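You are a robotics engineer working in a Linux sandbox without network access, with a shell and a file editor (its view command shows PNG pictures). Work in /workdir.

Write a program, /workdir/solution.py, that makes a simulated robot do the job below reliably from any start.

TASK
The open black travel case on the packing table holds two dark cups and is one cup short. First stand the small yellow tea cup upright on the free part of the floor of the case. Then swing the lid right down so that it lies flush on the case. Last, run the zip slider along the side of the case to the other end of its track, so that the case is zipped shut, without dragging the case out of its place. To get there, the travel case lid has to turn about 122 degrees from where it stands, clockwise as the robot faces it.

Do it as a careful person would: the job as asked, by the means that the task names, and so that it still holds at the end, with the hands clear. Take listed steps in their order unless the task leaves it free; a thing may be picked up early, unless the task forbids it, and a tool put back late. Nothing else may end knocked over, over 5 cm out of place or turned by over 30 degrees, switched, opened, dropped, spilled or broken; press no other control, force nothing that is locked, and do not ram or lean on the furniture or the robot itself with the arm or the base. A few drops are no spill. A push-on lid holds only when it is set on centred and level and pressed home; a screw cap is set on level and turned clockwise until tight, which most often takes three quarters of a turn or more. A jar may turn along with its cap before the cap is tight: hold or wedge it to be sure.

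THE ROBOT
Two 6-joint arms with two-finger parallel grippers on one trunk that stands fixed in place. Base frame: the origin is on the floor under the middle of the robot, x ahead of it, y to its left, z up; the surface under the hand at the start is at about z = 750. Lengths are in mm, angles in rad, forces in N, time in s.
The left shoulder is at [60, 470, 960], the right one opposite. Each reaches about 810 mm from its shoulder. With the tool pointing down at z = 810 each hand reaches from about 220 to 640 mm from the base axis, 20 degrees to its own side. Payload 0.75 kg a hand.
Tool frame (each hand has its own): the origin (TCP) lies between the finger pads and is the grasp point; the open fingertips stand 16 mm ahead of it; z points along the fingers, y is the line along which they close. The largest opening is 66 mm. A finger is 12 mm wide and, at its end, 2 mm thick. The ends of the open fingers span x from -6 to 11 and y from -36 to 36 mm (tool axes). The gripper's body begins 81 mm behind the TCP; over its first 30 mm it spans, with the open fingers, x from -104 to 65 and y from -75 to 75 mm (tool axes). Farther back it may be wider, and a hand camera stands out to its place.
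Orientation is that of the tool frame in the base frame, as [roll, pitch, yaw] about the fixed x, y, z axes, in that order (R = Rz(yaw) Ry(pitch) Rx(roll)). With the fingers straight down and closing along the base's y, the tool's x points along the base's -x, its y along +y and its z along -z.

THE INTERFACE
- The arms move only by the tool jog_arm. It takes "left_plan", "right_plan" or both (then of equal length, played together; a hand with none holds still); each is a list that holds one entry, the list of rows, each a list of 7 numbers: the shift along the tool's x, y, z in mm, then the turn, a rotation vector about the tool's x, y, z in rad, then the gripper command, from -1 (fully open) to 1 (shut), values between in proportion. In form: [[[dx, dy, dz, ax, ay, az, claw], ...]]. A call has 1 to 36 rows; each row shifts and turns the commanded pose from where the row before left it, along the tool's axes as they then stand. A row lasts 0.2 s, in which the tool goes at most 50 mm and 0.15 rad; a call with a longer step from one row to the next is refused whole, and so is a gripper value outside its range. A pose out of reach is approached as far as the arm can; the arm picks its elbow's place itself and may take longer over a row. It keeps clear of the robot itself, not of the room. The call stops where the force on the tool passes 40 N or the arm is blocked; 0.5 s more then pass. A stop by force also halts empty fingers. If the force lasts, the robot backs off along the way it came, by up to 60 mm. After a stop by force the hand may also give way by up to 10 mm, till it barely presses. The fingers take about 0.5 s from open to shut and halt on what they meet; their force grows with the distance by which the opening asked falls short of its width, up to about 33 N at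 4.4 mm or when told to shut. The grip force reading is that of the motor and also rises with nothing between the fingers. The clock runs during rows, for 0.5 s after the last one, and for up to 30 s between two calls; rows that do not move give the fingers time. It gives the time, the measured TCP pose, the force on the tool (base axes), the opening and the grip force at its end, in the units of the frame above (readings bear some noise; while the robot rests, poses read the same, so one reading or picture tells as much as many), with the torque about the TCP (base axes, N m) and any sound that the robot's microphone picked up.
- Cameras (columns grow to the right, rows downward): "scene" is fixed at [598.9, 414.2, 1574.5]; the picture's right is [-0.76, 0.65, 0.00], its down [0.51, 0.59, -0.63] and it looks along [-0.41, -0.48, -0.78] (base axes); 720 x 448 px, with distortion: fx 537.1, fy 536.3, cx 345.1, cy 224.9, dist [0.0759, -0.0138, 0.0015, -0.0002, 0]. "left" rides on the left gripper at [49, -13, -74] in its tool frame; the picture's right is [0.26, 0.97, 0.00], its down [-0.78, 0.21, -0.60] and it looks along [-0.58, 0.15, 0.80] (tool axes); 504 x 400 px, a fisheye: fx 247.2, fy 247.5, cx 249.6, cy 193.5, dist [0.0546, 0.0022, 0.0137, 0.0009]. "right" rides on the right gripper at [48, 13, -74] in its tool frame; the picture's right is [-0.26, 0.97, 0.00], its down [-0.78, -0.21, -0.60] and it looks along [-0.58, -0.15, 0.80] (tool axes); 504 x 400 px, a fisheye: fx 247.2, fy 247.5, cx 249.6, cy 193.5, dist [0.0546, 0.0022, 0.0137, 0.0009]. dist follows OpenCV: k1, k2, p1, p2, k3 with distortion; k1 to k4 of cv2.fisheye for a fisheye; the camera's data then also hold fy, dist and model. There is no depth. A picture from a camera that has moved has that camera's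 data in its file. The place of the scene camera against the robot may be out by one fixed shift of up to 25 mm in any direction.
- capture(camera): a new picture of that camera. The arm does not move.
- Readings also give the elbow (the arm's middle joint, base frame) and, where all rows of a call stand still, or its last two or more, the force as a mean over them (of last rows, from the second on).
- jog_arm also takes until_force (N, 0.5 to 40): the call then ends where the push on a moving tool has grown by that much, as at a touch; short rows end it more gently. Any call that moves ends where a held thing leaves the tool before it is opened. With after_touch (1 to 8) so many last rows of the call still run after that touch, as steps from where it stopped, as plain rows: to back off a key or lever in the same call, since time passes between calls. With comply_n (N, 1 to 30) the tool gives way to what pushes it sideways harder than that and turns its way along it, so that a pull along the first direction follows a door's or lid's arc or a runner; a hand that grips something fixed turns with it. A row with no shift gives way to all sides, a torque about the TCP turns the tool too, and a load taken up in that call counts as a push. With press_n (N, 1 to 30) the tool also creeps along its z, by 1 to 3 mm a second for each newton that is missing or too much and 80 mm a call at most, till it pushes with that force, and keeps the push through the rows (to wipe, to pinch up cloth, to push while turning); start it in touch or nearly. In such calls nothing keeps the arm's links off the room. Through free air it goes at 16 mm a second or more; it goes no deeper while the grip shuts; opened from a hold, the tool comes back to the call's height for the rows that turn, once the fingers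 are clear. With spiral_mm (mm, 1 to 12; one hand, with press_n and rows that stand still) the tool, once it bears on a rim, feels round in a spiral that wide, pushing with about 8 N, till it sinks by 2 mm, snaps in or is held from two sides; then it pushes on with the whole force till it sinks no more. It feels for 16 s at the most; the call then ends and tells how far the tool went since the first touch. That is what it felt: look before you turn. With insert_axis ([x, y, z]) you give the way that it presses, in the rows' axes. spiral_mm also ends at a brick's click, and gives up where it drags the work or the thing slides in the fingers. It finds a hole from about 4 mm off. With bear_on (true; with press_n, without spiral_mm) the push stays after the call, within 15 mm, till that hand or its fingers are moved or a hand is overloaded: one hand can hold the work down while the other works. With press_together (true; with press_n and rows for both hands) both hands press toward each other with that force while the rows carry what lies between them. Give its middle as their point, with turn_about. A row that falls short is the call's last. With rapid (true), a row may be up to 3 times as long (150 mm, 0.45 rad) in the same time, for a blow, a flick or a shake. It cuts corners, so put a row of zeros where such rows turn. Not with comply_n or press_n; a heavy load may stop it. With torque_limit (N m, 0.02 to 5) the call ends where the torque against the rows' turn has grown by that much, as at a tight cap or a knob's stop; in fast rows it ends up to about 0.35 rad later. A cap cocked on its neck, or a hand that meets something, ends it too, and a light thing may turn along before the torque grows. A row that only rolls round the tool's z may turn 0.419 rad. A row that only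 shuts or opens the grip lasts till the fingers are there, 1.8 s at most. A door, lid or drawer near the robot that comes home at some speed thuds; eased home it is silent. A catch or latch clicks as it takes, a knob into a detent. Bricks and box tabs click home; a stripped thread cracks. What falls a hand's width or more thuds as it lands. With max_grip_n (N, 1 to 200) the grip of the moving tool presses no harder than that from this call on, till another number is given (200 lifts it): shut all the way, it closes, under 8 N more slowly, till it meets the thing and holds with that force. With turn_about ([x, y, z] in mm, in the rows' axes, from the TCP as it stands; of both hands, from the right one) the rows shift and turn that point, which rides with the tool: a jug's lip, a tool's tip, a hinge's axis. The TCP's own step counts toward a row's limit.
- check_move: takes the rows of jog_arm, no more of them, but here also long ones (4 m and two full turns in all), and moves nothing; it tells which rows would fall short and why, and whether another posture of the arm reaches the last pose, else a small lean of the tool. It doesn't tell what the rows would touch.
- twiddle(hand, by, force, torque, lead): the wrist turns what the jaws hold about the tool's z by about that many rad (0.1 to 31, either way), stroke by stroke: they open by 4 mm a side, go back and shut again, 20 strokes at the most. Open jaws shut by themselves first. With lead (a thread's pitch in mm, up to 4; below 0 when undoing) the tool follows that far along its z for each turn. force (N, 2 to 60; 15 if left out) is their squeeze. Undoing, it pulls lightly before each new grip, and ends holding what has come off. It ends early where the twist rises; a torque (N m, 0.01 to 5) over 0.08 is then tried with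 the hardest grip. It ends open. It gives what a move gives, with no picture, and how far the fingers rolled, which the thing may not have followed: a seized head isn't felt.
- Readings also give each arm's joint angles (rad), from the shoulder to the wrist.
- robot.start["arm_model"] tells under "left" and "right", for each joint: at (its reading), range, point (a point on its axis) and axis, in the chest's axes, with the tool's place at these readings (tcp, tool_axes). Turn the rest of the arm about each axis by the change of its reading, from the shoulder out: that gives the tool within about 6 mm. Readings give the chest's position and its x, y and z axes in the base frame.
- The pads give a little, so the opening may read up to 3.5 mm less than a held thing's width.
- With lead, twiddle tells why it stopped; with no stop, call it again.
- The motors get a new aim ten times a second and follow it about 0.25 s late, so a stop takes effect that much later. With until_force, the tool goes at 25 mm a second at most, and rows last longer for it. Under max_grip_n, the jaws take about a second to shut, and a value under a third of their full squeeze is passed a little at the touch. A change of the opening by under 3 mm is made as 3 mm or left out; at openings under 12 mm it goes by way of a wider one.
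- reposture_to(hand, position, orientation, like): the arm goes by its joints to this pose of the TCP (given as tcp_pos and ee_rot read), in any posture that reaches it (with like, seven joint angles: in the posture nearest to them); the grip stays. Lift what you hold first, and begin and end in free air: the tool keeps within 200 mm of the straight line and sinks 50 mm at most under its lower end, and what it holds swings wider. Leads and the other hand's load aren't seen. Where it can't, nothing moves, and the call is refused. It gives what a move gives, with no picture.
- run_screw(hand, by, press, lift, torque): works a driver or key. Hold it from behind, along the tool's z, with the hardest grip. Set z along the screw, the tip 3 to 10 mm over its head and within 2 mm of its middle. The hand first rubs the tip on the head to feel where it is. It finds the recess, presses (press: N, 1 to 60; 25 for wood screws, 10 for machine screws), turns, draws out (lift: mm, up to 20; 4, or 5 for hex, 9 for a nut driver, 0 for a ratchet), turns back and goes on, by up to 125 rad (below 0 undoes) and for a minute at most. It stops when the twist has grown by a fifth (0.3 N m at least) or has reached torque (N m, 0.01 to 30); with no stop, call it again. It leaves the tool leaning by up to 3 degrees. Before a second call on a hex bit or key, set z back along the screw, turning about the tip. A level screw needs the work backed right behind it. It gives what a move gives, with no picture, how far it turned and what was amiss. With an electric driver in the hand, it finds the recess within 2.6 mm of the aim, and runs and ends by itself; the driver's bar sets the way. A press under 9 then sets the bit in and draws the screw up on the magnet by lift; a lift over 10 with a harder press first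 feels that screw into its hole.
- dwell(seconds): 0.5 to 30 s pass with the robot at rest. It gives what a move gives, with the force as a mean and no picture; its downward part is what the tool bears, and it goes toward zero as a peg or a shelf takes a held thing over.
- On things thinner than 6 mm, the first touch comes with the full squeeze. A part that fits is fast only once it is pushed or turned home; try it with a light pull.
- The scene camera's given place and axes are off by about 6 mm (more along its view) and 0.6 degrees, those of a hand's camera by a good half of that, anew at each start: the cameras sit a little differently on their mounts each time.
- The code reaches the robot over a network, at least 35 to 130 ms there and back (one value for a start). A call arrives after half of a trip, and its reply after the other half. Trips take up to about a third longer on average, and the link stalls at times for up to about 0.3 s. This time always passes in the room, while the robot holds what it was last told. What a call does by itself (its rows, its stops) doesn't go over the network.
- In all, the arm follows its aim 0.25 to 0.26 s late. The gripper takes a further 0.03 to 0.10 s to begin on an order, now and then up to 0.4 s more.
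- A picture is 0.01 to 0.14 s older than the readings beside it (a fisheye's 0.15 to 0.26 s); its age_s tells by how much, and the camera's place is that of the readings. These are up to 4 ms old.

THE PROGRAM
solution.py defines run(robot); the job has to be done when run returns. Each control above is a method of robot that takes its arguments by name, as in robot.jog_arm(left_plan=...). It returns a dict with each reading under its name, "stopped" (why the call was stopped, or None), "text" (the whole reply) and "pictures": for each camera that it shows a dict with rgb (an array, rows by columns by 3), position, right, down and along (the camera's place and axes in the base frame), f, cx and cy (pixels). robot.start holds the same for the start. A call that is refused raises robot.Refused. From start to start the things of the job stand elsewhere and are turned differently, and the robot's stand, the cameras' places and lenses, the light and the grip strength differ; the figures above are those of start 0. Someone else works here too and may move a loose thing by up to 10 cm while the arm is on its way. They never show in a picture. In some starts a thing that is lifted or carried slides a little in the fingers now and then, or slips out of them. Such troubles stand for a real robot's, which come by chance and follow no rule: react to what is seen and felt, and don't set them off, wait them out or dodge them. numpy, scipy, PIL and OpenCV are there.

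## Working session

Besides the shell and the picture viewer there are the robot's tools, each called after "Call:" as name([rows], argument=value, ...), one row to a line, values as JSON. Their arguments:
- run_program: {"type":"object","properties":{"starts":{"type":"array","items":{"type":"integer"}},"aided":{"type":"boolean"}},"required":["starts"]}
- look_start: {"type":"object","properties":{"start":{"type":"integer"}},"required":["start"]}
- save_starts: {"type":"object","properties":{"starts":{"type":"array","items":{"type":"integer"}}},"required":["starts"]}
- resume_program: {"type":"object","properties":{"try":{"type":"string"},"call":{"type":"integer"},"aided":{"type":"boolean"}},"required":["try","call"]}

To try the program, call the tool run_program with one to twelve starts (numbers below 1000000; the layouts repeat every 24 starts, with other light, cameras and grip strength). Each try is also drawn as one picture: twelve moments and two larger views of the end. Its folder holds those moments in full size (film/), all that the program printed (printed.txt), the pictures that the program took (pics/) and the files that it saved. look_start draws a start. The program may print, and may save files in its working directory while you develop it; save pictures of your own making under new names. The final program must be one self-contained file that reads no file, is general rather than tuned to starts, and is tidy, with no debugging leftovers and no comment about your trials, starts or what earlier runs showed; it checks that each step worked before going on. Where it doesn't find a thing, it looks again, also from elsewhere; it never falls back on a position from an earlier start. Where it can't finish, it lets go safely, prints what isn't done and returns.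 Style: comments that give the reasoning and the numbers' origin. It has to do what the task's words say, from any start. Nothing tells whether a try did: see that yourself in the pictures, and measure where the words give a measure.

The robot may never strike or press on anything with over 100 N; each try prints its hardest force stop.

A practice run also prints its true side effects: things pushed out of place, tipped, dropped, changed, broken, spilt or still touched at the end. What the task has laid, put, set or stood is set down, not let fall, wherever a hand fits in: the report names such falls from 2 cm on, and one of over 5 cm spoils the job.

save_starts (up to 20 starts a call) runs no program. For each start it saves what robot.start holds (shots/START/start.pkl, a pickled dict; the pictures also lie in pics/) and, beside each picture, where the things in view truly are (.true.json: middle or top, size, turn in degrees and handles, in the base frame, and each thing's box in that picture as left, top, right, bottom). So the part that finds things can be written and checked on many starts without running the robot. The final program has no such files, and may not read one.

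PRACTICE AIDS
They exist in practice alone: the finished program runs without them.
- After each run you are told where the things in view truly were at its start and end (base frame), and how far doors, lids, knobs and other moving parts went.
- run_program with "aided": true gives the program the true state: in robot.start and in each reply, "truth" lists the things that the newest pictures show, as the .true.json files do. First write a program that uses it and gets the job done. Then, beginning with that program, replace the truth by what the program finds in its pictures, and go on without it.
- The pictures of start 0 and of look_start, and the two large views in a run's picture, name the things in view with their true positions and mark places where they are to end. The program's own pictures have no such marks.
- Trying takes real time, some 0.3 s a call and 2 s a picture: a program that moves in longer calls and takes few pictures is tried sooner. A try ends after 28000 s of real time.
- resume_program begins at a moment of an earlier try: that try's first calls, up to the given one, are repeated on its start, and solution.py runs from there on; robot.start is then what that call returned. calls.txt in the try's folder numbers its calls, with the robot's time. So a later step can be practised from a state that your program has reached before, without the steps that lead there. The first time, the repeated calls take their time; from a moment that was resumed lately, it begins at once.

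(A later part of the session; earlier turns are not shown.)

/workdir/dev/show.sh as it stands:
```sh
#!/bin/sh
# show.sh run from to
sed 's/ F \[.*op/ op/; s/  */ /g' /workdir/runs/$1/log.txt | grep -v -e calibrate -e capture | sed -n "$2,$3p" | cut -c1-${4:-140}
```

View /workdir/runs/020_start1/film.png

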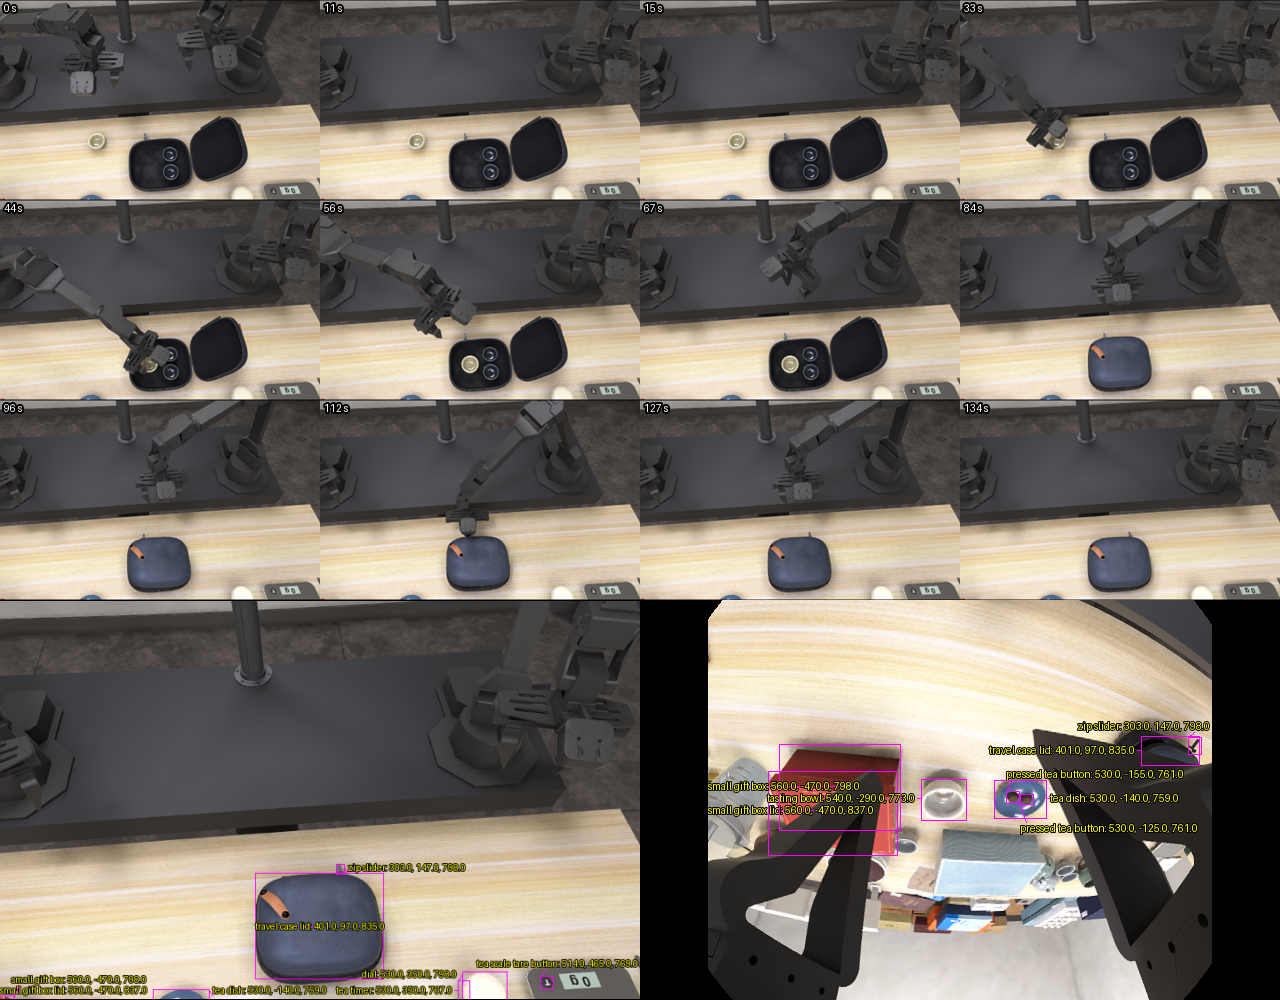

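```bash
cd /workdir; dev/show.sh 020_start1 50 120 150; wc -l src/*
```

```text
65 move<close_lid l t 71.6 [398.5 393.5 920.9] miss [ 0.2 -0.4 -2.2] lead [ 0.4 1.3 -1.8] op 0.0 22.8 
66 move<close_lid l t 76.8 [ 398.5 157.7 1001.7] miss [ 1.1 0.4 -1.2] lead [ 1.7 -1.3 4.9] op 0.0 22.6 
68 move<close_lid l t 80.4 [ 397.2 156.8 1035.3] miss [1.4 0.4 5.4] lead [ 1.5 -0.9 11.6] op 66.0 0.0 
69 move<inspect_case l t 84.2 [277.2 104.6 989.4] miss [ 0.6 -0.3 -0.2] lead [-0.3 -0.2 7.5] op 66.0 0.2 
 TRUTH ('cup', [400.0, 63.0, 772.0], 0) ('lid', 3.5) ('der', 95.0) ('case', [400.0, 97.0, 773.0], 0.0, 0)
 find_case [388.6 117.9 751.5] yaw,lid [0. 0.7] err [3.5 1.8 2.4] n 111
72 move<close_lid l t 87.7 [387.4 94. 899.5] miss [ 1.3 -2.3 0.7] lead [ 5.1 -5.2 7.8] op 0.0 22.6 
73 move<close_lid l t 89.9 [390.6 90.1 868.1] miss [ -1.9 1.6 -12.9] lead [ -1.4 1.6 -10.5] op 0.0 23.0 
75 move<close_lid l t 93.2 [389.8 91.1 935.4] miss [ 0.9 -1.1 2.7] lead [ 3.5 -3.4 28.6] op 0.0 22.6 
PRINT Done: closing the lid
76 move<inspect_case l t 95.5 [268. 116.6 985.8] miss [-1.3 -0.1 2.7] lead [-3. 1.8 16.6] op 66.0 0.0 
 TRUTH ('cup', [402.0, 60.0, 772.0], 0) ('lid', 3.8) ('der', 95.0) ('case', [402.0, 94.0, 773.0], 0.0, 0)
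 find_case [392.3 106.7 744.8] yaw,lid [0.1 3.3] err [0.9 1.8 2.1] n 109
 find_tab [-102. -47.3 47. ]
79 move<pull_slider l t 98.1 [290. 61.2 892.7] miss [ 0.4 -2. -0.9] lead [ 1.6 -7.1 5.4] op 66.0 0.1 
 fit2 [400.1 100.4 748.1] yaw,lid [1.3 4.7] err [-1.2 -0.2 2.6] n 151
 find_tab [-103.5 -44.9 47. ]
82 move<pull_slider l t 100.2 [270.6 54.4 864.3] miss [ 0.9 -2. -0.1] lead [ 0. -2.9 1.9] op 66.0 0.0 
85 grip<pull_slider l t 102.2 [270.7 54.6 863.5] miss lead [-0.1 -3.1 2.7] op 36.0 0.0 
87 move<pull_slider l t 105.0 [286. 53.2 827.2] miss [ 0.5 -0.4 -1. ] lead [ 4.2 -5.2 5.1] op 36.0 0.0 
88 move<pull_slider l t 106.7 [295.4 53.6 803.9] miss [ 1.1 -0.6 0.3] lead [ 5. -5.5 6.4] op 36.0 0.0 
91 grip<pull_slider l t 108.8 [296.8 52.2 804.3] miss lead [ 3.6 -4.1 6. ] op 6.8 28.8 
93 nudge<pull_slider l t 111.2 [294.7 57. 801.3] miss lead [5.4 3.1 5.4] op 7.0 29.0 
94 nudge<pull_slider l t 112.3 [294.6 69.7 801.1] miss lead [6.6 2.4 5.5] op 7.0 29.0 
95 nudge<pull_slider l t 113.5 [294.8 81.5 801.1] miss lead [7.3 2.6 5.6] op 7.0 29.1 
96 nudge<pull_slider l t 114.7 [295.4 92.2 801.3] miss lead [7.2 3.9 5.5] op 7.0 28.6 
97 nudge<pull_slider l t 115.8 [296.2 104.3 801.1] miss lead [6.4 3.8 5.6] op 6.8 28.8 
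98 nudge<pull_slider l t 117.0 [296.7 117.3 801.1] miss lead [5.1 2.8 5.7] op 6.8 29.0 
99 nudge<pull_slider l t 118.1 [296.8 130.7 801.1] miss lead [3.6 1.4 5.8] op 6.8 28.6 
100 nudge<pull_slider l t 119.3 [296.8 142.5 800.3] miss lead [2. 1.6 6.8] op 6.5 29.1 
101 nudge<pull_slider l t 120.2 [294.7 152.7 799.9] miss lead [ 2.3 -0.2 8.2] op 6.8 29.0 
102 nudge<pull_slider l t 121.2 [295.2 151.6 801.4] miss lead [ 2. -6.1 6.7] op 6.8 28.5 
103 grip<pull_slider l t 122.6 [295.1 151.6 801.4] miss lead [ 2.1 -6.1 6.7] op 39.8 0.1 
105 move<pull_slider l t 125.4 [262.6 153.4 858. ] miss [ 2.4 -2.4 3.4] lead [ 2.7 -6.6 16.5] op 65.8 0.0 
106 move<inspect_case l t 126.8 [267.3 107.5 980.8] miss [ 3. -2.2 1. ] lead [ 4.6 -3.9 6.5] op 65.8 0.0 
 TRUTH ('cup', [401.0, 62.0, 772.0], 0) ('lid', 3.5) ('der', 0.0) ('case', [402.0, 96.0, 773.0], 0.0, 0)
 find_case [389. 113.7 746.5] yaw,lid [-0. 1.9] err [2.2 2.5 2.6] n 109
 find_tab [-102.5 48.6 47. ]
109 move<rise l t 129.1 [ 266.4 109.9 1027.3] miss [ 0.4 -2.4 2.7] lead [ 0.7 -1.4 21.6] op 65.8 0.0 
110 move<rise l t 131.8 [ 264.3 109. 1027.9] miss [ 2.5 -1.5 2.1] lead [ 2.1 0.6 17.3] op 65.8 0.1 
111 move<retire l t 134.2 [ 299.9 398.2 1088.7] miss [0.1 1.8 1.3] lead [-1.5 2.4 10.9] op 65.8 0.0 
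PRINT Done: running the zip
   75 src/a_head.py
  349 src/b_vision.py
  190 src/c_hand.py
  323 src/d_job.py
  937 total
```

Call:
run_program(starts=[0,2,3,4,6,8], aided=true)

```text
start 0: the program ran to its end; ended at 186 s after 177 calls; force stops 0; side effects: none; picture: runs/021_start0/film.png
truly, at the start (base frame, mm): tea cup middle [307.0, -224.0, 767.0], turned 27.0 degrees; travel case top [400.0, 50.0, 755.0], turned 1.0 degrees; travel case lid middle [399.0, 245.0, 868.0], turned to 125.0 degrees (shut 0.0, open 125.0); zip slider middle [301.0, 5.0, 798.0], slid to 95.0 (shut 0.0, open 95.0); tea cup middle [368.0, 90.0, 771.0], turned 1.0 degrees; travel case middle [400.0, 50.0, 773.0], turned 0.0 degrees; tea cup middle [432.0, 85.0, 771.0], turned 1.0 degrees; pressed tea button middle [530.0, -175.0, 761.0], turned -90.0 degrees; tea dish middle [530.0, -190.0, 759.0], turned -90.0 degrees; pressed tea button middle [530.0, -205.0, 761.0], turned -90.0 degrees
truly, at the end (base frame, mm): travel case lid middle [407.0, 72.0, 835.0], turned to 3.6 degrees (shut 0.0, open 125.0); zip slider middle [309.0, 121.0, 798.0], slid to -0.0 (shut 0.0, open 95.0); tasting bowl middle [540.0, -340.0, 773.0], turned -90.0 degrees; small gift box lid middle [560.0, -520.0, 837.0], turned -88.0 degrees; dial middle [530.0, 300.0, 798.0], turned to 0.0 degrees (shut 0.0, open 355.0); pressed tea button middle [530.0, -205.0, 761.0], turned -90.0 degrees; tea dish middle [530.0, -190.0, 759.0], turned -90.0 degrees; pressed tea button middle [530.0, -175.0, 761.0], turned -90.0 degrees; tea timer middle [530.0, 300.0, 767.0], turned -90.0 degrees; small gift box middle [560.0, -520.0, 798.0], turned -88.0 degrees
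truly, parts that move: travel case lid turns from 0 (shut) to 125 (open) degrees: 125 at the start, 2.6 to 125 on the way, 3.6 at the end; zip slider slides from 0 (shut) to 95 (open) mm: 95 at the start, -0 to 95 on the way, -0 at the end; dial turns from 0 (shut) to 355 (open) degrees: 0 at the start, 0 to 0 on the way, 0 at the end; tea scale tare button slides from 0 (shut) to 2 (open) mm: -0 at the start, -0 to -0 on the way, -0 at the end
Done: standing the cup in the case
Done: closing the lid
Setback in running the zip: the slider is 19 mm short of the end
Done: running the zip

start 2: the program ran to its end; ended at 181 s after 147 calls; force stops 0; side effects: none; picture: runs/021_start2/film.png
truly, at the start (base frame, mm): tea cup middle [395.0, -221.0, 767.0], turned 43.0 degrees; travel case top [400.0, 100.0, 755.0], turned 1.0 degrees; travel case lid middle [399.0, 295.0, 868.0], turned to 125.0 degrees (shut 0.0, open 125.0); zip slider middle [301.0, 55.0, 798.0], slid to 95.0 (shut 0.0, open 95.0); travel case middle [400.0, 100.0, 773.0], turned 0.0 degrees; tea cup middle [368.0, 140.0, 771.0], turned 1.0 degrees; tea cup middle [432.0, 135.0, 771.0], turned 1.0 degrees; dial middle [530.0, 350.0, 798.0], turned to 0.0 degrees (shut 0.0, open 355.0); tea timer middle [530.0, 350.0, 767.0], turned -90.0 degrees; pressed tea button middle [530.0, -125.0, 761.0], turned -90.0 degrees; tea dish middle [530.0, -140.0, 759.0], turned -90.0 degrees; pressed tea button middle [530.0, -155.0, 761.0], turned -90.0 degrees
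truly, at the end (base frame, mm): travel case lid middle [396.0, 130.0, 835.0], turned to 3.4 degrees (shut 0.0, open 125.0); zip slider middle [302.0, 186.0, 798.0], slid to 0.0 (shut 0.0, open 95.0); small gift box lid middle [560.0, -470.0, 837.0], turned -88.0 degrees; tasting bowl middle [540.0, -290.0, 773.0], turned -90.0 degrees; dial middle [530.0, 350.0, 798.0], turned to 0.0 degrees (shut 0.0, open 355.0); tea scale tare button middle [514.0, 465.0, 769.0], slid to -0.0 (shut 0.0, open 2.0); tea timer middle [530.0, 350.0, 767.0], turned -90.0 degrees; small gift box middle [560.0, -470.0, 798.0], turned -88.0 degrees; pressed tea button middle [530.0, -155.0, 761.0], turned -90.0 degrees; tea dish middle [530.0, -140.0, 759.0], turned -90.0 degrees; pressed tea button middle [530.0, -125.0, 761.0], turned -90.0 degrees; travel case middle [397.0, 129.0, 773.0], turned -4.0 degrees
truly, parts that move: travel case lid turns from 0 (shut) to 125 (open) degrees: 125 at the start, 2.6 to 125 on the way, 3.4 at the end; zip slider slides from 0 (shut) to 95 (open) mm: 95 at the start, -0 to 95 on the way, 0 at the end; dial turns from 0 (shut) to 355 (open) degrees: 0 at the start, 0 to 0 on the way, 0 at the end; tea scale tare button slides from 0 (shut) to 2 (open) mm: -0 at the start, -0 to -0 on the way, -0 at the end
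Done: standing the cup in the case
Done: closing the lid
Setback in running the zip: the slider is 35 mm short of the end
Done: running the zip

start 3: the program ran to its end; ended at 185 s after 148 calls; force stops 0; side effects: none; picture: runs/021_start3/film.png
truly, at the start (base frame, mm): tea cup middle [376.0, -205.0, 767.0], turned 83.0 degrees; travel case top [400.0, 50.0, 755.0], turned 1.0 degrees; travel case lid middle [399.0, 245.0, 868.0], turned to 125.0 degrees (shut 0.0, open 125.0); zip slider middle [301.0, 5.0, 798.0], slid to 95.0 (shut 0.0, open 95.0); tea cup middle [368.0, 90.0, 771.0], turned 1.0 degrees; travel case middle [400.0, 50.0, 773.0], turned 0.0 degrees; tea cup middle [432.0, 85.0, 771.0], turned 1.0 degrees; dial middle [530.0, 300.0, 798.0], turned to 0.0 degrees (shut 0.0, open 355.0); pressed tea button middle [530.0, -175.0, 761.0], turned -90.0 degrees; tea dish middle [530.0, -190.0, 759.0], turned -90.0 degrees; pressed tea button middle [530.0, -205.0, 761.0], turned -90.0 degrees
truly, at the end (base frame, mm): travel case lid middle [407.0, 52.0, 836.0], turned to 4.2 degrees (shut 0.0, open 125.0); zip slider middle [308.0, 98.0, 798.0], slid to 0.0 (shut 0.0, open 95.0); tasting bowl middle [540.0, -340.0, 773.0], turned -90.0 degrees; small gift box lid middle [560.0, -520.0, 837.0], turned -88.0 degrees; pressed tea button middle [530.0, -205.0, 761.0], turned -90.0 degrees; dial middle [530.0, 300.0, 798.0], turned to 0.0 degrees (shut 0.0, open 355.0); tea dish middle [530.0, -190.0, 759.0], turned -90.0 degrees; pressed tea button middle [530.0, -175.0, 761.0], turned -90.0 degrees; tea timer middle [530.0, 300.0, 767.0], turned -90.0 degrees; small gift box middle [560.0, -520.0, 798.0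], turned -88.0 degrees
truly, parts that move: travel case lid turns from 0 (shut) to 125 (open) degrees: 125 at the start, 2.6 to 125 on the way, 4.2 at the end; zip slider slides from 0 (shut) to 95 (open) mm: 95 at the start, -0 to 95 on the way, 0 at the end; dial turns from 0 (shut) to 355 (open) degrees: 0 at the start, 0 to 0 on the way, 0 at the end; tea scale tare button slides from 0 (shut) to 2 (open) mm: -0 at the start, -0 to -0 on the way, -0 at the end
Done: standing the cup in the case
Done: closing the lid
Setback in running the zip: the zip slider does not show from close by
Setback in running the zip: the zip slider does not show from close by
Setback in running the zip: the slider is 3 mm short of the end
Done: running the zip

start 4: the program ran to its end; ended at 136 s after 111 calls; force stops 0; side effects: none; picture: runs/021_start4/film.png
truly, at the start (base frame, mm): tea cup middle [376.0, -228.0, 767.0], turned 153.0 degrees; travel case top [450.0, 50.0, 755.0], turned 1.0 degrees; travel case lid middle [449.0, 245.0, 868.0], turned to 125.0 degrees (shut 0.0, open 125.0); zip slider middle [351.0, 5.0, 798.0], slid to 95.0 (shut 0.0, open 95.0); tea cup middle [418.0, 90.0, 771.0], turned 1.0 degrees; travel case middle [450.0, 50.0, 773.0], turned 0.0 degrees; tea cup middle [482.0, 85.0, 771.0], turned 1.0 degrees
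truly, at the end (base frame, mm): travel case lid middle [460.0, 54.0, 836.0], turned to 3.9 degrees (shut 0.0, open 125.0); zip slider middle [361.0, 100.0, 798.0], slid to 0.3 (shut 0.0, open 95.0); tasting bowl middle [590.0, -340.0, 773.0], turned -90.0 degrees; tea scale tare button middle [564.0, 415.0, 769.0], slid to -0.0 (shut 0.0, open 2.0); dial middle [580.0, 300.0, 798.0], turned to 0.0 degrees (shut 0.0, open 355.0); small gift box lid middle [610.0, -520.0, 837.0], turned -88.0 degrees; pressed tea button middle [580.0, -205.0, 761.0], turned -90.0 degrees; tea dish middle [580.0, -190.0, 759.0], turned -90.0 degrees; pressed tea button middle [580.0, -175.0, 761.0], turned -90.0 degrees; tea timer middle [580.0, 300.0, 767.0], turned -90.0 degrees
truly, parts that move: travel case lid turns from 0 (shut) to 125 (open) degrees: 125 at the start, 2.6 to 125 on the way, 3.9 at the end; zip slider slides from 0 (shut) to 95 (open) mm: 95 at the start, 0.3 to 95 on the way, 0.3 at the end; tea scale tare button slides from 0 (shut) to 2 (open) mm: -0 at the start, -0 to -0 on the way, -0 at the end; dial turns from 0 (shut) to 355 (open) degrees: 0 at the start, 0 to 0 on the way, 0 at the end
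Done: standing the cup in the case
Done: closing the lid
Done: running the zip

start 6: the program ran to its end; ended at 139 s after 116 calls; force stops 0; side effects: none; picture: runs/021_start6/film.png
truly, at the start (base frame, mm): tea cup middle [305.0, -135.0, 767.0], turned 172.0 degrees; travel case top [450.0, 50.0, 755.0], turned 1.0 degrees; travel case lid middle [449.0, 245.0, 868.0], turned to 125.0 degrees (shut 0.0, open 125.0); zip slider middle [351.0, 5.0, 798.0], slid to 95.0 (shut 0.0, open 95.0); tea cup middle [418.0, 90.0, 771.0], turned 1.0 degrees; travel case middle [450.0, 50.0, 773.0], turned 0.0 degrees; tea cup middle [482.0, 85.0, 771.0], turned 1.0 degrees
truly, at the end (base frame, mm): travel case lid middle [455.0, 49.0, 835.0], turned to 3.6 degrees (shut 0.0, open 125.0); zip slider middle [358.0, 100.0, 798.0], slid to -0.0 (shut 0.0, open 95.0); tasting bowl middle [590.0, -340.0, 773.0], turned -90.0 degrees; tea scale tare button middle [564.0, 415.0, 769.0], slid to -0.0 (shut 0.0, open 2.0); dial middle [580.0, 300.0, 798.0], turned to 0.0 degrees (shut 0.0, open 355.0); small gift box lid middle [610.0, -520.0, 837.0], turned -88.0 degrees; pressed tea button middle [580.0, -205.0, 761.0], turned -90.0 degrees; tea dish middle [580.0, -190.0, 759.0], turned -90.0 degrees; pressed tea button middle [580.0, -175.0, 761.0], turned -90.0 degrees; tea timer middle [580.0, 300.0, 767.0], turned -90.0 degrees
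truly, parts that move: travel case lid turns from 0 (shut) to 125 (open) degrees: 125 at the start, 2.6 to 125 on the way, 3.6 at the end; zip slider slides from 0 (shut) to 95 (open) mm: 95 at the start, -0 to 95 on the way, -0 at the end; tea scale tare button slides from 0 (shut) to 2 (open) mm: -0 at the start, -0 to -0 on the way, -0 at the end; dial turns from 0 (shut) to 355 (open) degrees: 0 at the start, 0 to 0 on the way, 0 at the end
Done: standing the cup in the case
Done: closing the lid
Done: running the zip

start 8: the program ran to its end; ended at 188 s after 153 calls; force stops 0; side effects: none; picture: runs/021_start8/film.png
truly, at the start (base frame, mm): tea cup middle [386.0, -138.0, 767.0], turned 89.0 degrees; travel case top [400.0, 50.0, 755.0], turned 1.0 degrees; travel case lid middle [399.0, 245.0, 868.0], turned to 125.0 degrees (shut 0.0, open 125.0); zip slider middle [301.0, 5.0, 798.0], slid to 95.0 (shut 0.0, open 95.0); tea cup middle [368.0, 90.0, 771.0], turned 1.0 degrees; tea cup middle [432.0, 85.0, 771.0], turned 1.0 degrees; travel case middle [400.0, 50.0, 773.0], turned 0.0 degrees; dial middle [530.0, 300.0, 798.0], turned to 0.0 degrees (shut 0.0, open 355.0); tea timer middle [530.0, 300.0, 767.0], turned -90.0 degrees; pressed tea button middle [530.0, -175.0, 761.0], turned -90.0 degrees; tea dish middle [530.0, -190.0, 759.0], turned -90.0 degrees; pressed tea button middle [530.0, -205.0, 761.0], turned -90.0 degrees
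truly, at the end (base frame, mm): travel case lid middle [401.0, 57.0, 835.0], turned to 3.4 degrees (shut 0.0, open 125.0); zip slider middle [306.0, 112.0, 798.0], slid to 0.0 (shut 0.0, open 95.0); tasting bowl middle [540.0, -340.0, 773.0], turned -90.0 degrees; small gift box lid middle [560.0, -520.0, 837.0], turned -88.0 degrees; tea scale tare button middle [514.0, 415.0, 769.0], slid to -0.0 (shut 0.0, open 2.0); dial middle [530.0, 300.0, 798.0], turned to 0.0 degrees (shut 0.0, open 355.0); pressed tea button middle [530.0, -205.0, 761.0], turned -90.0 degrees; tea dish middle [530.0, -190.0, 759.0], turned -90.0 degrees; pressed tea button middle [530.0, -175.0, 761.0], turned -90.0 degrees; tea timer middle [530.0, 300.0, 767.0], turned -90.0 degrees; small gift box middle [560.0, -520.0, 798.0], turned -88.0 degrees; tea scale middle [600.0, 470.0, 759.0], turned -90.0 degrees
truly, parts that move: travel case lid turns from 0 (shut) to 125 (open) degrees: 125 at the start, 2.6 to 125 on the way, 3.4 at the end; zip slider slides from 0 (shut) to 95 (open) mm: 95 at the start, -0 to 95 on the way, 0 at the end; dial turns from 0 (shut) to 355 (open) degrees: 0 at the start, 0 to 0 on the way, 0 at the end; tea scale tare button slides from 0 (shut) to 2 (open) mm: -0 at the start, -0 to -0 on the way, -0 at the end
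Done: standing the cup in the case
Done: closing the lid
Setback in running the zip: the slider is 9 mm short of the end
Done: running the zip
```

```bash
cd /workdir; for s in 0 2; do echo == $s; sed 's/  */ /g' runs/021_start$s/log.txt | sed -n '/Done: closing/,/Setback/p' | grep -v capture | sed 's/miss *lead/lead/; s/<pull_slider l t [0-9.]*//' | cut -c1-130; done
```

```text
== 0
PRINT Done: closing the lid
107 move<inspect_case l t 110.7 [267.6 52.7 983.6] miss [ 0.6 -0.4 2. ] lead [-1.1 1.5 20.2] F [8.2, -16.4, 0.9] op 65.9 0.1 
 TRUTH ('cup', [399.0, 12.0, 772.0], 0) ('lid', 3.8) ('der', 95.0) ('case', [402.0, 47.0, 773.0], 0.0, 0)
 find_case [389.8 50.6 746.6] yaw,lid [-0.6 3. ] err [1.2 5.4 2.7] n 106
 find_tab [-101.5 -47.8 47. ]
110 move [288.1 4.8 892.5] miss [-0.2 -0.9 1.1] lead [ 0.5 -5.8 8.3] F [-6.3, 16.0, -0.1] op 65.9 0.0 
 fit2 [399.1 36. 748.7] yaw,lid [-1.6 5.3] err [-1.9 3. 0.8] n 149
 find_tab [-103.5 -45.1 47. ]
113 move [267.6 -6.2 863.5] miss [0.6 0.8 1.4] lead [-0.4 -0.2 4.1] F [0.1, -3.1, 5.2] op 65.9 0.1 
116 grip [267.1 -4.3 859. ] lead [ 0.1 -2.1 8.6] F [-2.9, 10.9, 1.3] op 35.9 0.0 
118 move [284.3 -7.1 826.6] miss [-1.1 1.3 0.3] lead [ 2.3 -3.3 7.4] F [-4.7, 16.0, 3.2] op 35.9 0.0 
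119 move [293.3 -7.7 804.6] miss [-0.2 1.6 0.3] lead [ 3.4 -3. 7.2] F [-5.2, 16.0, 3.0] op 35.9 0.1 
122 grip [294.1 -8.5 804.6] lead [ 2.6 -2.2 7.2] F [-6.4, 15.4, 3.9] op 6.8 33.1 
124 nudge [293.4 -3.8 804. ] lead [3.7 5.1 4.2] F [1.2, -17.0, 5.4] op 6.8 32.9 
125 nudge [293. 6.6 803.8] lead [5.1 6.7 1.5] F [2.2, -16.3, 7.8] op 6.8 33.3 
126 nudge [292.4 17. 803. ] lead [ 7.2 8.2 -0.3] F [-0.6, -15.1, 9.3] op 6.8 33.0 
127 nudge [293.7 28.8 803.2] lead [ 8. 8.4 -2.2] F [-2.7, -14.3, 11.3] op 6.8 32.8 
128 nudge [298.4 44.5 796.3] lead [4.7 4.6 2.8] F [0.5, -12.9, 6.8] op 6.8 33.5 
129 nudge [298.1 58.4 795.2] lead [3.5 2.8 9.9] F [2.5, -14.8, 0.5] op 6.5 33.1 
130 nudge [297.9 74.3 796.2] lead [ 2.6 -1.1 14.9] F [5.5, -15.6, -0.6] op 6.5 33.2 
131 nudge [297.5 85.8 802.7] lead [ 2.4 -0.6 14.4] F [4.7, -14.5, -0.8] op 6.5 32.5 
132 nudge [296.8 89.5 802.5] lead [ 2.8 0.4 13.3] F [4.6, -15.0, 0.0] op 6.5 32.9 
133 nudge [297. 88.4 804.7] lead [ 2.4 -5.5 11.1] F [-4.7, 11.2, -0.3] op 6.5 32.7 
134 grip [297.1 87.7 805.2] lead [ 2.3 -4.8 10.6] F [-3.0, 6.2, -1.5] op 39.4 0.1 
136 move [266.7 89. 862. ] miss [ 0.5 -0.7 3.4] lead [ 0. -4.4 19.6] F [1.0, -1.0, -8.8] op 65.6 0.1 
137 move<inspect_case l t 140.5 [267.7 51.8 982.4] miss [ 0.1 -1.4 1.2] lead [ 1.7 -2.8 7.4] F [-6.5, 13.7, -3.9] op 65.6 0.0 
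 TRUTH ('cup', [402.0, 32.0, 772.0], 0) ('lid', 5.5) ('der', 18.5) ('case', [405.0, 68.0, 773.0], 1.0, 0)
 find_case [390.9 68.7 746.3] yaw,lid [-0.3 4.6] err [1.3 5.9 1.6] n 97
 find_tab [-102.5 30.9 47. ]
PRINT Setback in running the zip: the slider is 19 mm short of the end
== 2
PRINT Done: closing the lid
77 move<inspect_case l t 102.3 [260.3 127.4 983.1] miss [ 0.3 -1. 0.5] lead [-1.3 0.7 13.6] F [8.4, -14.6, -0.3] op 65.9 0.0 
 TRUTH ('cup', [401.0, 61.0, 772.0], 0) ('lid', 3.8) ('der', 95.0) ('case', [403.0, 97.0, 773.0], 0.0, 0)
 find_case [386. 122.1 740.9] yaw,lid [1.1 2.8] err [ 3.1 -0.7 -2.3] n 110
 find_tab [-101.5 -48.2 47. ]
80 move [285.3 73.5 891. ] miss [ 0.2 -1.6 -3.1] lead [ 1.5 -6.8 3. ] F [-5.7, 12.8, 0.8] op 65.9 0.0 
 fit2 [397.6 120.7 748.4] yaw,lid [3.7 3.8] err [ 1.8 -4. -0.6] n 158
 find_tab [-103.5 -46.4 47. ]
83 move [271.2 66.9 867.6] miss [ 0. -0.9 -3. ] lead [-0.8 -1.7 -1.2] F [1.5, -3.2, 5.6] op 65.9 0.1 
86 grip [271.3 67.6 866.1] lead [-0.9 -2.4 0.3] F [-0.8, 1.5, 4.9] op 35.9 0.0 
88 move [285.3 68.2 828.7] miss [ 0.9 -1.2 -2.1] lead [ 2.9 -1.4 0.3] F [-1.1, -0.9, 6.1] op 35.9 0.0 
89 move [295.8 68.2 805.8] miss [ 0.4 -0.6 -1.2] lead [ 4.5 -5.4 4.6] F [-6.5, 12.9, 4.5] op 35.9 0.0 
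92 grip [296.5 67.5 805.7] lead [ 3.8 -4.7 4.7] F [-6.2, 11.9, 4.7] op 6.7 32.8 
94 nudge [295.5 72.4 802.6] lead [4. 2.3 4.2] F [2.6, -14.9, 6.8] op 6.7 32.8 
95 nudge [295.5 84.8 801.9] lead [3.8 2. 5.1] F [3.9, -15.3, 4.5] op 6.7 32.9 
96 nudge [295.3 99.1 801.1] lead [ 3.3 -0.4 6.8] F [5.1, -14.9, 1.1] op 6.7 33.2 
97 nudge [295.9 112.1 801.3] lead [ 1.4 -1.4 8.5] F [6.8, -14.7, 1.2] op 6.7 33.3 
98 nudge [292.6 124.3 801.2] lead [ 2.4 -1.7 10.3] F [6.8, -14.9, -1.5] op 6.7 33.2 
99 nudge [291.4 136.9 802. ] lead [ 3.1 -2.3 11.3] F [5.8, -15.1, -1.7] op 6.7 33.0 
100 nudge [290.8 151.8 801.1] lead [ 3.5 -5.2 13.1] F [5.5, -13.6, -6.9] op 9.2 0.3 
101 nudge [289.9 163.2 801.5] lead [ 3.8 -4.6 14.6] F [6.3, -14.4, -2.3] op 6.7 32.8 
102 nudge [290.2 167.3 802.6] lead [ 3.6 -4.5 14.9] F [5.2, -14.3, -3.2] op 6.7 33.6 
103 nudge [290.3 165.3 803.8] lead [ 4. -9.5 13.7] F [-1.7, 5.7, -1.4] op 6.7 33.0 
104 grip [290.8 163.9 804.4] lead [ 3.5 -8.1 13.1] F [-1.5, 2.6, -5.9] op 40.0 0.1 
106 move [261.7 163.8 862.9] miss [-0.6 -2.2 1.9] lead [ 0.7 -8.4 16.2] F [0.9, 1.3, -10.7] op 65.9 0.1 
107 move<inspect_case l t 134.5 [262.9 122.8 977.1] miss [ 1.1 -2. 0.8] lead [ 1.7 -4.4 6.1] F [-6.8, 12.6, -3.4] op 65.9 0.1 
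 TRUTH ('cup', [393.0, 90.0, 772.0], 0) ('lid', 4.8) ('der', 32.0) ('case', [397.0, 126.0, 773.0], -3.0, 0)
 find_case [376.5 162. 747.6] yaw,lid [0.5 2.3] err [ 5.2 -0.6 0.3] n 100
 find_tab [-102. 15.3 47. ]
PRINT Setback in running the zip: the slider is 35 mm short of the end
```

```bash
cd /workdir; ls dev runs/012_start1; for r in 007 008 009 010 011 012 013; do echo == $r; grep -E "STATE|^[A-Za-z#]" runs/${r}_start1/printed.txt | sed 's/STATE//; s/\.0//g; s/  */ /g' | uniq | cut -c1-90 | awk 'NR<=22' | tr '\n' '|' | sed 's/slider (\([-0-9.]*\), \[[^]]*\])/s \1/g; s/case (\[/c /g; s/\], / /g; s/, / /g'; echo; done
```

```text
dev:
base.py
build.sh
casefit.py
crop.py
fing.py
kin.py
mont.py
mount.py
ortho.py
replay.py
sag.pkl
sag.py
sag2.py
sag3.py
sag4.py
shim.py
show.sh
t_mount.py
t_mount2.py
t_scene.py
vis.py

runs/012_start1:
calls.txt
film
film.png
pics
printed.txt
snap_01_scene.pkl
snap_02_scene.pkl
snap_03_scene.pkl
snap_04_scene.pkl
snap_05_scene.pkl
snap_06_scene.pkl
snap_07_left.pkl
snap_08_scene.pkl
snap_09_scene.pkl
snap_10_scene.pkl
snap_11_scene.pkl
snap_12_scene.pkl
snap_13_scene.pkl
snap_14_scene.pkl
snap_15_scene.pkl
snap_16_scene.pkl
snap_17_scene.pkl
snap_18_scene.pkl
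snap_19_scene.pkl
snap_20_scene.pkl
snap_21_scene.pkl
snap_22_left.pkl
snap_23_scene.pkl
solution.py
== 007
 lid 3.8 s 58.6 c 399 98 778 -1 4)| lid 3.8 s 57.8 c 400 98 773 -1 0)| lid 3.9 s 49.9 c 400 98 773 -1 0)| lid 4.3 s 41.9 c 400 98 773 -1 0)| lid 4.6 s 34.9 c 400 98 773 -1 0)| lid 4.8 s 32.3 c 399 104 773 -2 0)| lid 4.8 s 31.1 c 399 109 773 -2 0)| lid 4.9 s 30.8 c 398 118 773 -2 0)| lid 4.9 s 30.8 c 399 126 773 -2 0)| lid 4.9 s 30.7 c 399 133 773 -2 0)| lid 4.9 s 30.7 c 398 142 773 -2 0)| lid 4.9 s 30.7 c 399 141 773 -1 0)| lid 4.9 s 30.7 c 400 148 773 0 0)| lid 4.7 s 30.7 c 400 148 773 0 0)| lid 4.6 s 30.7 c 400 148 773 0 0)| lid 4.9 s 30.8 c 398 158 773 -2 0)|
== 008
 lid 125 s 95 c 400 100 773 0 0)| lid 125 s 82 c 399 101 773 -1 0)| lid 125 s 79.2 c 398 106 773 -6 0)| lid 125 s 77.4 c 396 112 773 -10 0)| lid 125 s 76.7 c 395 117 773 -14 0)| lid 125 s 76 c 393 123 773 -19 0)| lid 125 s 75.7 c 392 130 773 -25 0)| lid 125 s 75.3 c 391 137 773 -30 0)| lid 125 s 74.6 c 391 137 773 -30 0)|
== 009
 lid 125 s 95 c 403 105 773 2 0)| lid 125 s 95 c 403 105 773 2 0)| lid 125 s 95 c 403 106 773 2 0)| lid 125 s 95 c 403 106 773 2 0)| lid 125 s 95 c 404 106 773 2 0)| lid 125 s 95 c 399 102 773 0 0)| lid 4 s 95 c 399 101 773 -1 0)| lid 2.7 s 95 c 400 101 773 -1 0)| lid 2.7 s 95 c 401 99 773 -1 0)| lid 2.6 s 95 c 403 96 773 -1 0)| lid 2.6 s 95 c 405 94 773 -1 0)| lid 2.6 s 95 c 407 92 773 -1 0)| lid 3.5 s 95 c 399 103 773 -2 0)|
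== 010
 lid 125 s 95 c 402 103 773 1 0)| lid 125 s 95 c 403 104 773 2 0)| lid 125 s 88 c 403 104 773 2 0)| lid 125 s 75.5 c 403 105 773 1 0)| lid 125 s 63.1 c 403 106 773 0 0)| lid 125 s 52.9 c 404 107 773 -1 0)| lid 125 s 41.4 c 404 108 773 -2 0)| lid 125 s 29.6 c 404 109 773 -2 0)| lid 125 s 16.4 c 404 109 773 -3 0)| lid 125 s 3 c 404 109 773 -3 0)| lid 125 s 3 c 400 103 773 -6 0)| lid 3.5 s 3 c 401 90 773 -9 0)| lid 1.7 s 3 c 401 90 773 -9 0)| lid -0 s 3 c 401 90 773 -9 0)| lid -0 s 3 c 403 88 773 -8 0)| lid -0 s 3 c 405 85 773 -8 0)| lid -0 s 3 c 407 83 773 -8 0)| lid 3.7 s 3 c 399 93 773 -9 0)|
== 011
 lid -0 s 3 c 402 94 773 -8 0)| lid -0 s 3 c 403 95 773 -8 0)| lid -0 s 7.5 c 403 96 773 -8 0)| lid -0 s -0 c 403 96 773 -8 0)| lid 1.4 s -0 c 401 94 773 -10 0)| lid -0 s 0.1 c 404 99 773 -8 0)| lid -0 s 5.2 c 403 99 774 -7 1)| lid -0 s 7.1 c 403 99 775 -7 2)| lid 1.5 s 7.3 c 401 94 775 -8 2)| lid -0 s 9.2 c 403 98 775 -7 2)| lid -0 s 9.9 c 403 99 775 -7 2)| lid 0.9 s 10.1 c 401 94 775 -8 2)| lid -0 s 11.8 c 403 98 775 -7 2)| lid -0 s 12.9 c 403 99 775 -7 2)| lid 0.9 s 13 c 401 95 775 -8 2)| lid -0 s 14.6 c 403 98 775 -7 2)| lid -0 s 15.4 c 403 98 775 -7 2)| lid 0.9 s 15.5 c 401 94 776 -8 2)| lid -0 s 17 c 403 98 776 -7 2)| lid -0 s 17.1 c 403 98 776 -7 2)| lid 0.9 s 17.1 c 401 94 776 -8 2)| lid -0 s 18.7 c 403 98 776 -7 2)|
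== 012
 lid 3.9 s 95 c 400 99 773 0 0)| lid 3.3 s 95 c 400 99 773 0 0)| lid 2.7 s 95 c 401 100 773 0 0)| lid 2.7 s 95 c 401 101 773 0 0)| lid 2.7 s 94.9 c 401 102 773 -1 0)| lid 2.7 s 94.8 c 401 103 775 -3 1)| lid 2.7 s 94.6 c 401 105 775 -6 1)| lid 2.7 s 94.2 c 403 107 775 -10 2)| lid 2.7 s 93.9 c 404 109 775 -14 2)| lid 2.7 s 93.7 c 406 111 775 -18 1)| lid 2.7 s 93.5 c 407 113 775 -22 2)| lid 2.7 s 93.3 c 408 114 775 -26 1)| lid 2.7 s 93.3 c 409 116 775 -30 2)| lid 2.7 s 93.2 c 410 118 775 -34 2)|STOP left t 128.4 [293.2 159.5 817.2] cmd-meas [ 2.5 -0.3 14.4] F [0.3 -2.5 0.8] T [0.|clock: 128.4|left_tcp_pos: [293.2 159.5 817.2]|left_ee_rot: [3.108 0.478 3.121]|left_force: [0.3 -2.5 0.8]|left_wrist_torque: [0.32 -04 0.21]|left_opening: 0|left_finger_force: 22.5|
== 013
 lid 3.9 s 95 c 400 99 773 0 0)| lid 3.8 s 95 c 400 98 773 0 0)| lid 3.8 s 94.6 c 402 98 773 -1 0)| lid 3.8 s 92.3 c 405 98 773 -5 0)| lid 3.8 s 89.8 c 407 98 773 -9 0)| lid 3.8 s 89.6 c 407 100 773 -13 0)| lid 3.7 s 89.1 c 409 100 773 -17 0)| lid 3.7 s 88.2 c 409 100 773 -22 0)| lid 3.7 s 87.4 c 409 99 773 -26 0)| lid 3.7 s 86.1 c 407 98 773 -30 0)| lid 3.7 s 85.6 c 405 96 773 -34 0)| lid 3.7 s 85.4 c 400 93 773 -41 0)| lid 3.7 s 85.4 c 394 88 773 -48 0)| lid 3.8 s 85.3 c 387 86 773 -55 0)| lid 2.9 s 85.6 c 381 75 776 -52 3)| lid 3.7 s 85.7 c 386 81 773 -44 0)|
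```

```bash
cd /workdir; cat runs/011_start1/solution.py | tail -45 | cut -c1-200; grep -n "STATE" runs/011_start1/printed.txt | tail -12 | cut -c1-120; ls runs/011_start1/pics runs/010_start1/pics runs/008_start1/pics runs/009_start1/pics| grep -E "left.png|right.png|runs"
```

```text
            if k not in d: d[k]=v
        s.n+=1
        pickle.dump(d,open(f'snap_{s.n:02d}_{name or cam}.pkl','wb'))
        return r
def things(r):
    t=r['truth']
    if isinstance(t,dict): t=t.get('things',t)
    return t
def get(r,name,f=lambda t:True):
    for t in things(r):
        if t['name']==name and f(t): return t
def settle(b,h,p,R=None,tol=1.5,n=4,tag=''):
    p=np.array(p,float)
    for i in range(n):
        e=p-b.pose(h)[0]
        if np.linalg.norm(e)<tol: break
        b.go(h,b.cmd[h][0]+e,R,step=10,tag=tag)
def state(b):
    r=b.snap('scene'); s=get(r,'zip slider'); c=get(r,'travel case',lambda t:'centre' in t); l=get(r,'travel case lid')
    print('   STATE lid',l and l['now'],'slider',s and (s['now'],s['centre']),'case',c and (c['centre'],c['yaw'],c['tilt']))
def run(robot):
    b=B(robot); r=b.snap('scene')
    t=get(r,'travel case',lambda t:'centre' in t); c=np.array(t['centre'])-[0,0,23]; yaw=t['yaw']; Rc=Rot.from_euler('z',yaw,degrees=True).as_matrix()
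    b.cmd['left']=(np.array([260,130,840.]),aim(0,25)); b.claw['right']=1
    b.go('left',[220,170,900],aim(yaw,28),claw=0)
    b.go('right',c+Rc@[25,-45,150],aim(62,25),claw=1)
    b.go('right',c+Rc@[25,-45,125],step=10)
    def press():
        b.go('right',b.cmd['right'][0]+[0,0,-32],step=4); state(b)
    def release():
        b.go('right',b.cmd['right'][0]+[0,0,32],step=4)
    press()
    b.go('right',b.cmd['right'][0]+[0,0,-4],step=4); state(b)
    r=b.snap('scene'); s=np.array(get(r,'zip slider')['handles'][0])
    R=aim(yaw,28); p=s+[0,0,-2]-R@[3,0,12]-[0.5,-3.5,-2]
    b.go('left',p+[-15,0,30],R); b.go('left',p,step=6); settle(b,'left',p); b.snap('left')
    b.go('left',b.cmd['left'][0],claw=1,max_grip_n=15); b.last=robot.dwell(seconds=1); b.show('left'); state(b)
    b.go('left',b.cmd['left'][0]+[0,0,10],step=4)
    b.go('left',b.cmd['left'][0]+Rc@[0,10,0],step=3); state(b)
    b.go('right',b.cmd['right'][0]+[0,0,45],step=4); state(b); b.go('right',b.cmd['right'][0]+[0,0,-45],step=4); state(b)
    b.go('left',b.cmd['left'][0]+Rc@[0,-12,0],step=3); state(b)
    for i in range(7):
        b.go('left',b.cmd['left'][0]+Rc@[0,-2,0],step=1); state(b)
        b.go('right',b.cmd['right'][0]+[0,0,45],step=4); state(b); b.go('right',b.cmd['right'][0]+[0,0,-45],step=4); state(b)
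    b.snap('left')
42:   STATE lid -0.0 slider (15.4, [310.0, 145.0, 804.0]) case ([403.0, 98.0, 775.0], -7.0, 2)
44:   STATE lid 0.9 slider (15.5, [309.0, 142.0, 804.0]) case ([401.0, 94.0, 776.0], -8.0, 2)
46:   STATE lid -0.0 slider (17.0, [310.0, 142.0, 804.0]) case ([403.0, 98.0, 776.0], -7.0, 2)
48:   STATE lid -0.0 slider (17.1, [310.0, 142.0, 804.0]) case ([403.0, 98.0, 776.0], -7.0, 2)
50:   STATE lid 0.9 slider (17.1, [309.0, 140.0, 804.0]) case ([401.0, 94.0, 776.0], -8.0, 2)
52:   STATE lid -0.0 slider (18.7, [310.0, 141.0, 804.0]) case ([403.0, 98.0, 776.0], -7.0, 2)
54:   STATE lid -0.0 slider (18.8, [310.0, 141.0, 804.0]) case ([403.0, 98.0, 775.0], -7.0, 2)
56:   STATE lid 0.8 slider (18.8, [309.0, 139.0, 804.0]) case ([402.0, 95.0, 775.0], -8.0, 2)
58:   STATE lid -0.0 slider (20.5, [310.0, 139.0, 804.0]) case ([404.0, 99.0, 775.0], -7.0, 2)
60:   STATE lid -0.0 slider (20.6, [310.0, 139.0, 804.0]) case ([404.0, 99.0, 775.0], -7.0, 2)
62:   STATE lid 0.8 slider (20.6, [309.0, 137.0, 804.0]) case ([402.0, 95.0, 775.0], -8.0, 2)
64:   STATE lid -0.0 slider (21.9, [310.0, 137.0, 804.0]) case ([404.0, 98.0, 775.0], -7.0, 2)
runs/008_start1/pics:
000_left.png
000_right.png
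024_left.png
046_left.png
067_left.png
runs/009_start1/pics:
000_left.png
000_right.png
033_left.png
058_left.png
079_left.png
runs/010_start1/pics:
000_left.png
000_right.png
035_left.png
060_left.png
081_left.png
runs/011_start1/pics:
079_left.png
136_left.png
```

```bash
cd /workdir; sed -n '118,126p' runs/021_start0/calls.txt | cut -c1-150; grep -n "^12[0-4] " runs/021_start0/log.txt | cut -c1-100; for s in 3 4 6 8; do echo == $s; grep -E "TRUTH|Setback|fit2|find_tab" runs/021_start$s/log.txt | sed 's/  */ /g; s/\.0//g' | cut -c1-120; done
```

```text
118 119.9 s jog_arm
119 121.2 s jog_arm
120 122.3 s dwell
121 122.3 s capture
122 123.3 s jog_arm
123 124.6 s dwell
124 125.7 s jog_arm
125 126.8 s jog_arm
126 128.0 s jog_arm
127:122 grip<pull_slider l t 123.3 [294.1  -8.5 804.6] miss  lead [ 2.6 -2.2  7.2] F [-6.4, 15.4, 3.
128:124 nudge<pull_slider l t 125.7 [293.4  -3.8 804. ] miss  lead [3.7 5.1 4.2] F [1.2, -17.0, 5.4]
== 3
 TRUTH ('cup', [376, -205, 767], 0) ('lid', 125) ('der', 95) ('case', [400, 50, 773], 0, 0)
 TRUTH ('cup', [376, -205, 767], 0) ('lid', 125) ('der', 95)
 TRUTH ('cup', [376, -205, 767], 0) ('lid', 125) ('der', 95) ('case', [400, 50, 773], 0, 0)
 TRUTH ('cup', [395, 7, 833], 2) ('lid', 125) ('der', 95) ('case', [400, 50, 773], 0, 0)
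 TRUTH ('cup', [396, 11, 772], 0) ('lid', 125) ('der', 95) ('case', [400, 50, 773], 0, 0)
 TRUTH ('cup', [396, 11, 772], 0) ('lid', 3.5) ('der', 95) ('case', [400, 50, 773], 0, 0)
 TRUTH ('cup', [399, 8, 772], 0) ('lid', 3.8) ('der', 95) ('case', [403, 47, 773], 0, 0)
 find_tab [-98.5 -44.3 47. ]
 fit2 None
PRINT Setback in running the zip: the zip slider does not show from close by
 find_tab [-99.5 -48.2 47. ]
 fit2 None
PRINT Setback in running the zip: the zip slider does not show from close by
 find_tab [-98. -44.2 47. ]
 fit2 [399.5 37.7 743.1] yaw,lid [0.4 0.4] err [-5. 6.2 1.1] n 122
 find_tab [-103.5 -43.2 47. ]
 TRUTH ('cup', [405, 11, 772], 0) ('lid', 4.2) ('der', 0) ('case', [408, 50, 773], 1, 0)
 find_tab [-103. 47. 47.]
PRINT Setback in running the zip: the slider is 3 mm short of the end
 find_tab [-105. 49.9 47. ]
== 4
 TRUTH ('cup', [376, -228, 767], 0) ('lid', 125) ('der', 95) ('case', [450, 50, 773], 0, 0)
 TRUTH ('cup', [376, -228, 767], 0) ('lid', 125) ('der', 95)
 TRUTH ('cup', [376, -228, 767], 0) ('lid', 125) ('der', 95) ('case', [450, 50, 773], 0, 0)
 TRUTH ('cup', [444, 10, 835], 1) ('lid', 125) ('der', 95) ('case', [450, 50, 773], 0, 0)
 TRUTH ('cup', [452, 11, 772], 0) ('lid', 125) ('der', 95) ('case', [450, 50, 773], 0, 0)
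 TRUTH ('cup', [452, 10, 772], 0) ('lid', 4) ('der', 95) ('case', [450, 50, 773], 0, 0)
 TRUTH ('cup', [454, 8, 772], 0) ('lid', 3.7) ('der', 95) ('case', [452, 47, 773], 0, 0)
 find_tab [-101. -48.2 47. ]
 fit2 [446.1 42.1 748.4] yaw,lid [0.4 4.7] err [-0.3 1.5 0.3] n 161
 find_tab [-103.5 -44.3 47. ]
 TRUTH ('cup', [464, 13, 772], 0) ('lid', 3.9) ('der', 0.3) ('case', [461, 52, 773], 1, 0)
 find_tab [-101.5 48.3 47. ]
== 6
 TRUTH ('cup', [305, -135, 767], 0) ('lid', 125) ('der', 95) ('case', [450, 50, 773], 0, 0)
 TRUTH ('cup', [305, -135, 767], 0) ('lid', 125) ('der', 95)
 TRUTH ('cup', [305, -135, 767], 0) ('lid', 125) ('der', 95) ('case', [450, 50, 773], 0, 0)
 TRUTH ('cup', [445, 8, 834], 1) ('lid', 125) ('der', 95) ('case', [450, 50, 773], 0, 0)
 TRUTH ('cup', [453, 13, 772], 0) ('lid', 125) ('der', 95) ('case', [450, 50, 773], 0, 0)
 TRUTH ('cup', [452, 12, 772], 0) ('lid', 3.8) ('der', 95) ('case', [450, 49, 773], 0, 0)
 TRUTH ('cup', [455, 9, 772], 0) ('lid', 3.8) ('der', 95) ('case', [453, 46, 773], 0, 0)
 find_tab [-101.5 -48.4 47. ]
 fit2 [445.4 42.6 748.1] yaw,lid [0.6 5. ] err [0.6 0.9 1.2] n 155
 find_tab [-103.5 -44.5 47. ]
 TRUTH ('cup', [457, 11, 772], 0) ('lid', 3.6) ('der', -0) ('case', [456, 48, 773], -1, 0)
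 find_tab [-102. 48.6 47. ]
== 8
 TRUTH ('cup', [386, -138, 767], 0) ('lid', 125) ('der', 95) ('case', [400, 50, 773], 0, 0)
 TRUTH ('cup', [386, -138, 767], 0) ('lid', 125) ('der', 95)
 TRUTH ('cup', [386, -138, 767], 0) ('lid', 125) ('der', 95) ('case', [400, 50, 773], 0, 0)
 TRUTH ('cup', [330, -128, 767], 0) ('lid', 125) ('der', 95) ('case', [400, 50, 773], 0, 0)
 TRUTH ('cup', [397, 9, 837], 0) ('lid', 125) ('der', 95) ('case', [400, 50, 773], 0, 0)
 TRUTH ('cup', [400, 12, 772], 0) ('lid', 125) ('der', 95) ('case', [400, 50, 773], 0, 0)
 TRUTH ('cup', [400, 12, 772], 0) ('lid', 4) ('der', 95) ('case', [400, 50, 773], 0, 0)
 TRUTH ('cup', [403, 8, 772], 0) ('lid', 3.8) ('der', 95) ('case', [404, 46, 773], 0, 0)
 find_tab [-101. -47.9 47. ]
 fit2 [391.6 52. 749.1] yaw,lid [2.3 4.2] err [ 2.6 -2.2 -0.1] n 155
 find_tab [-103. -45.6 47. ]
 TRUTH ('cup', [398, 16, 772], 0) ('lid', 3.8) ('der', 7.9) ('case', [400, 53, 773], -2, 0)
 find_tab [-102. 40.7 47. ]
PRINT Setback in running the zip: the slider is 9 mm short of the end
 find_tab [-102. 40.4 47. ]
 fit2 [389.1 52.2 751.8] yaw,lid [-4.3 3.9] err [ 4.3 -3.2 -5.5] n 174
 find_tab [-105. 39.9 47. ]
 TRUTH ('cup', [399, 19, 772], 0) ('lid', 3.4) ('der', 0) ('case', [402, 56, 773], -3, 0)
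 find_tab [-102. 48.7 47. ]
```

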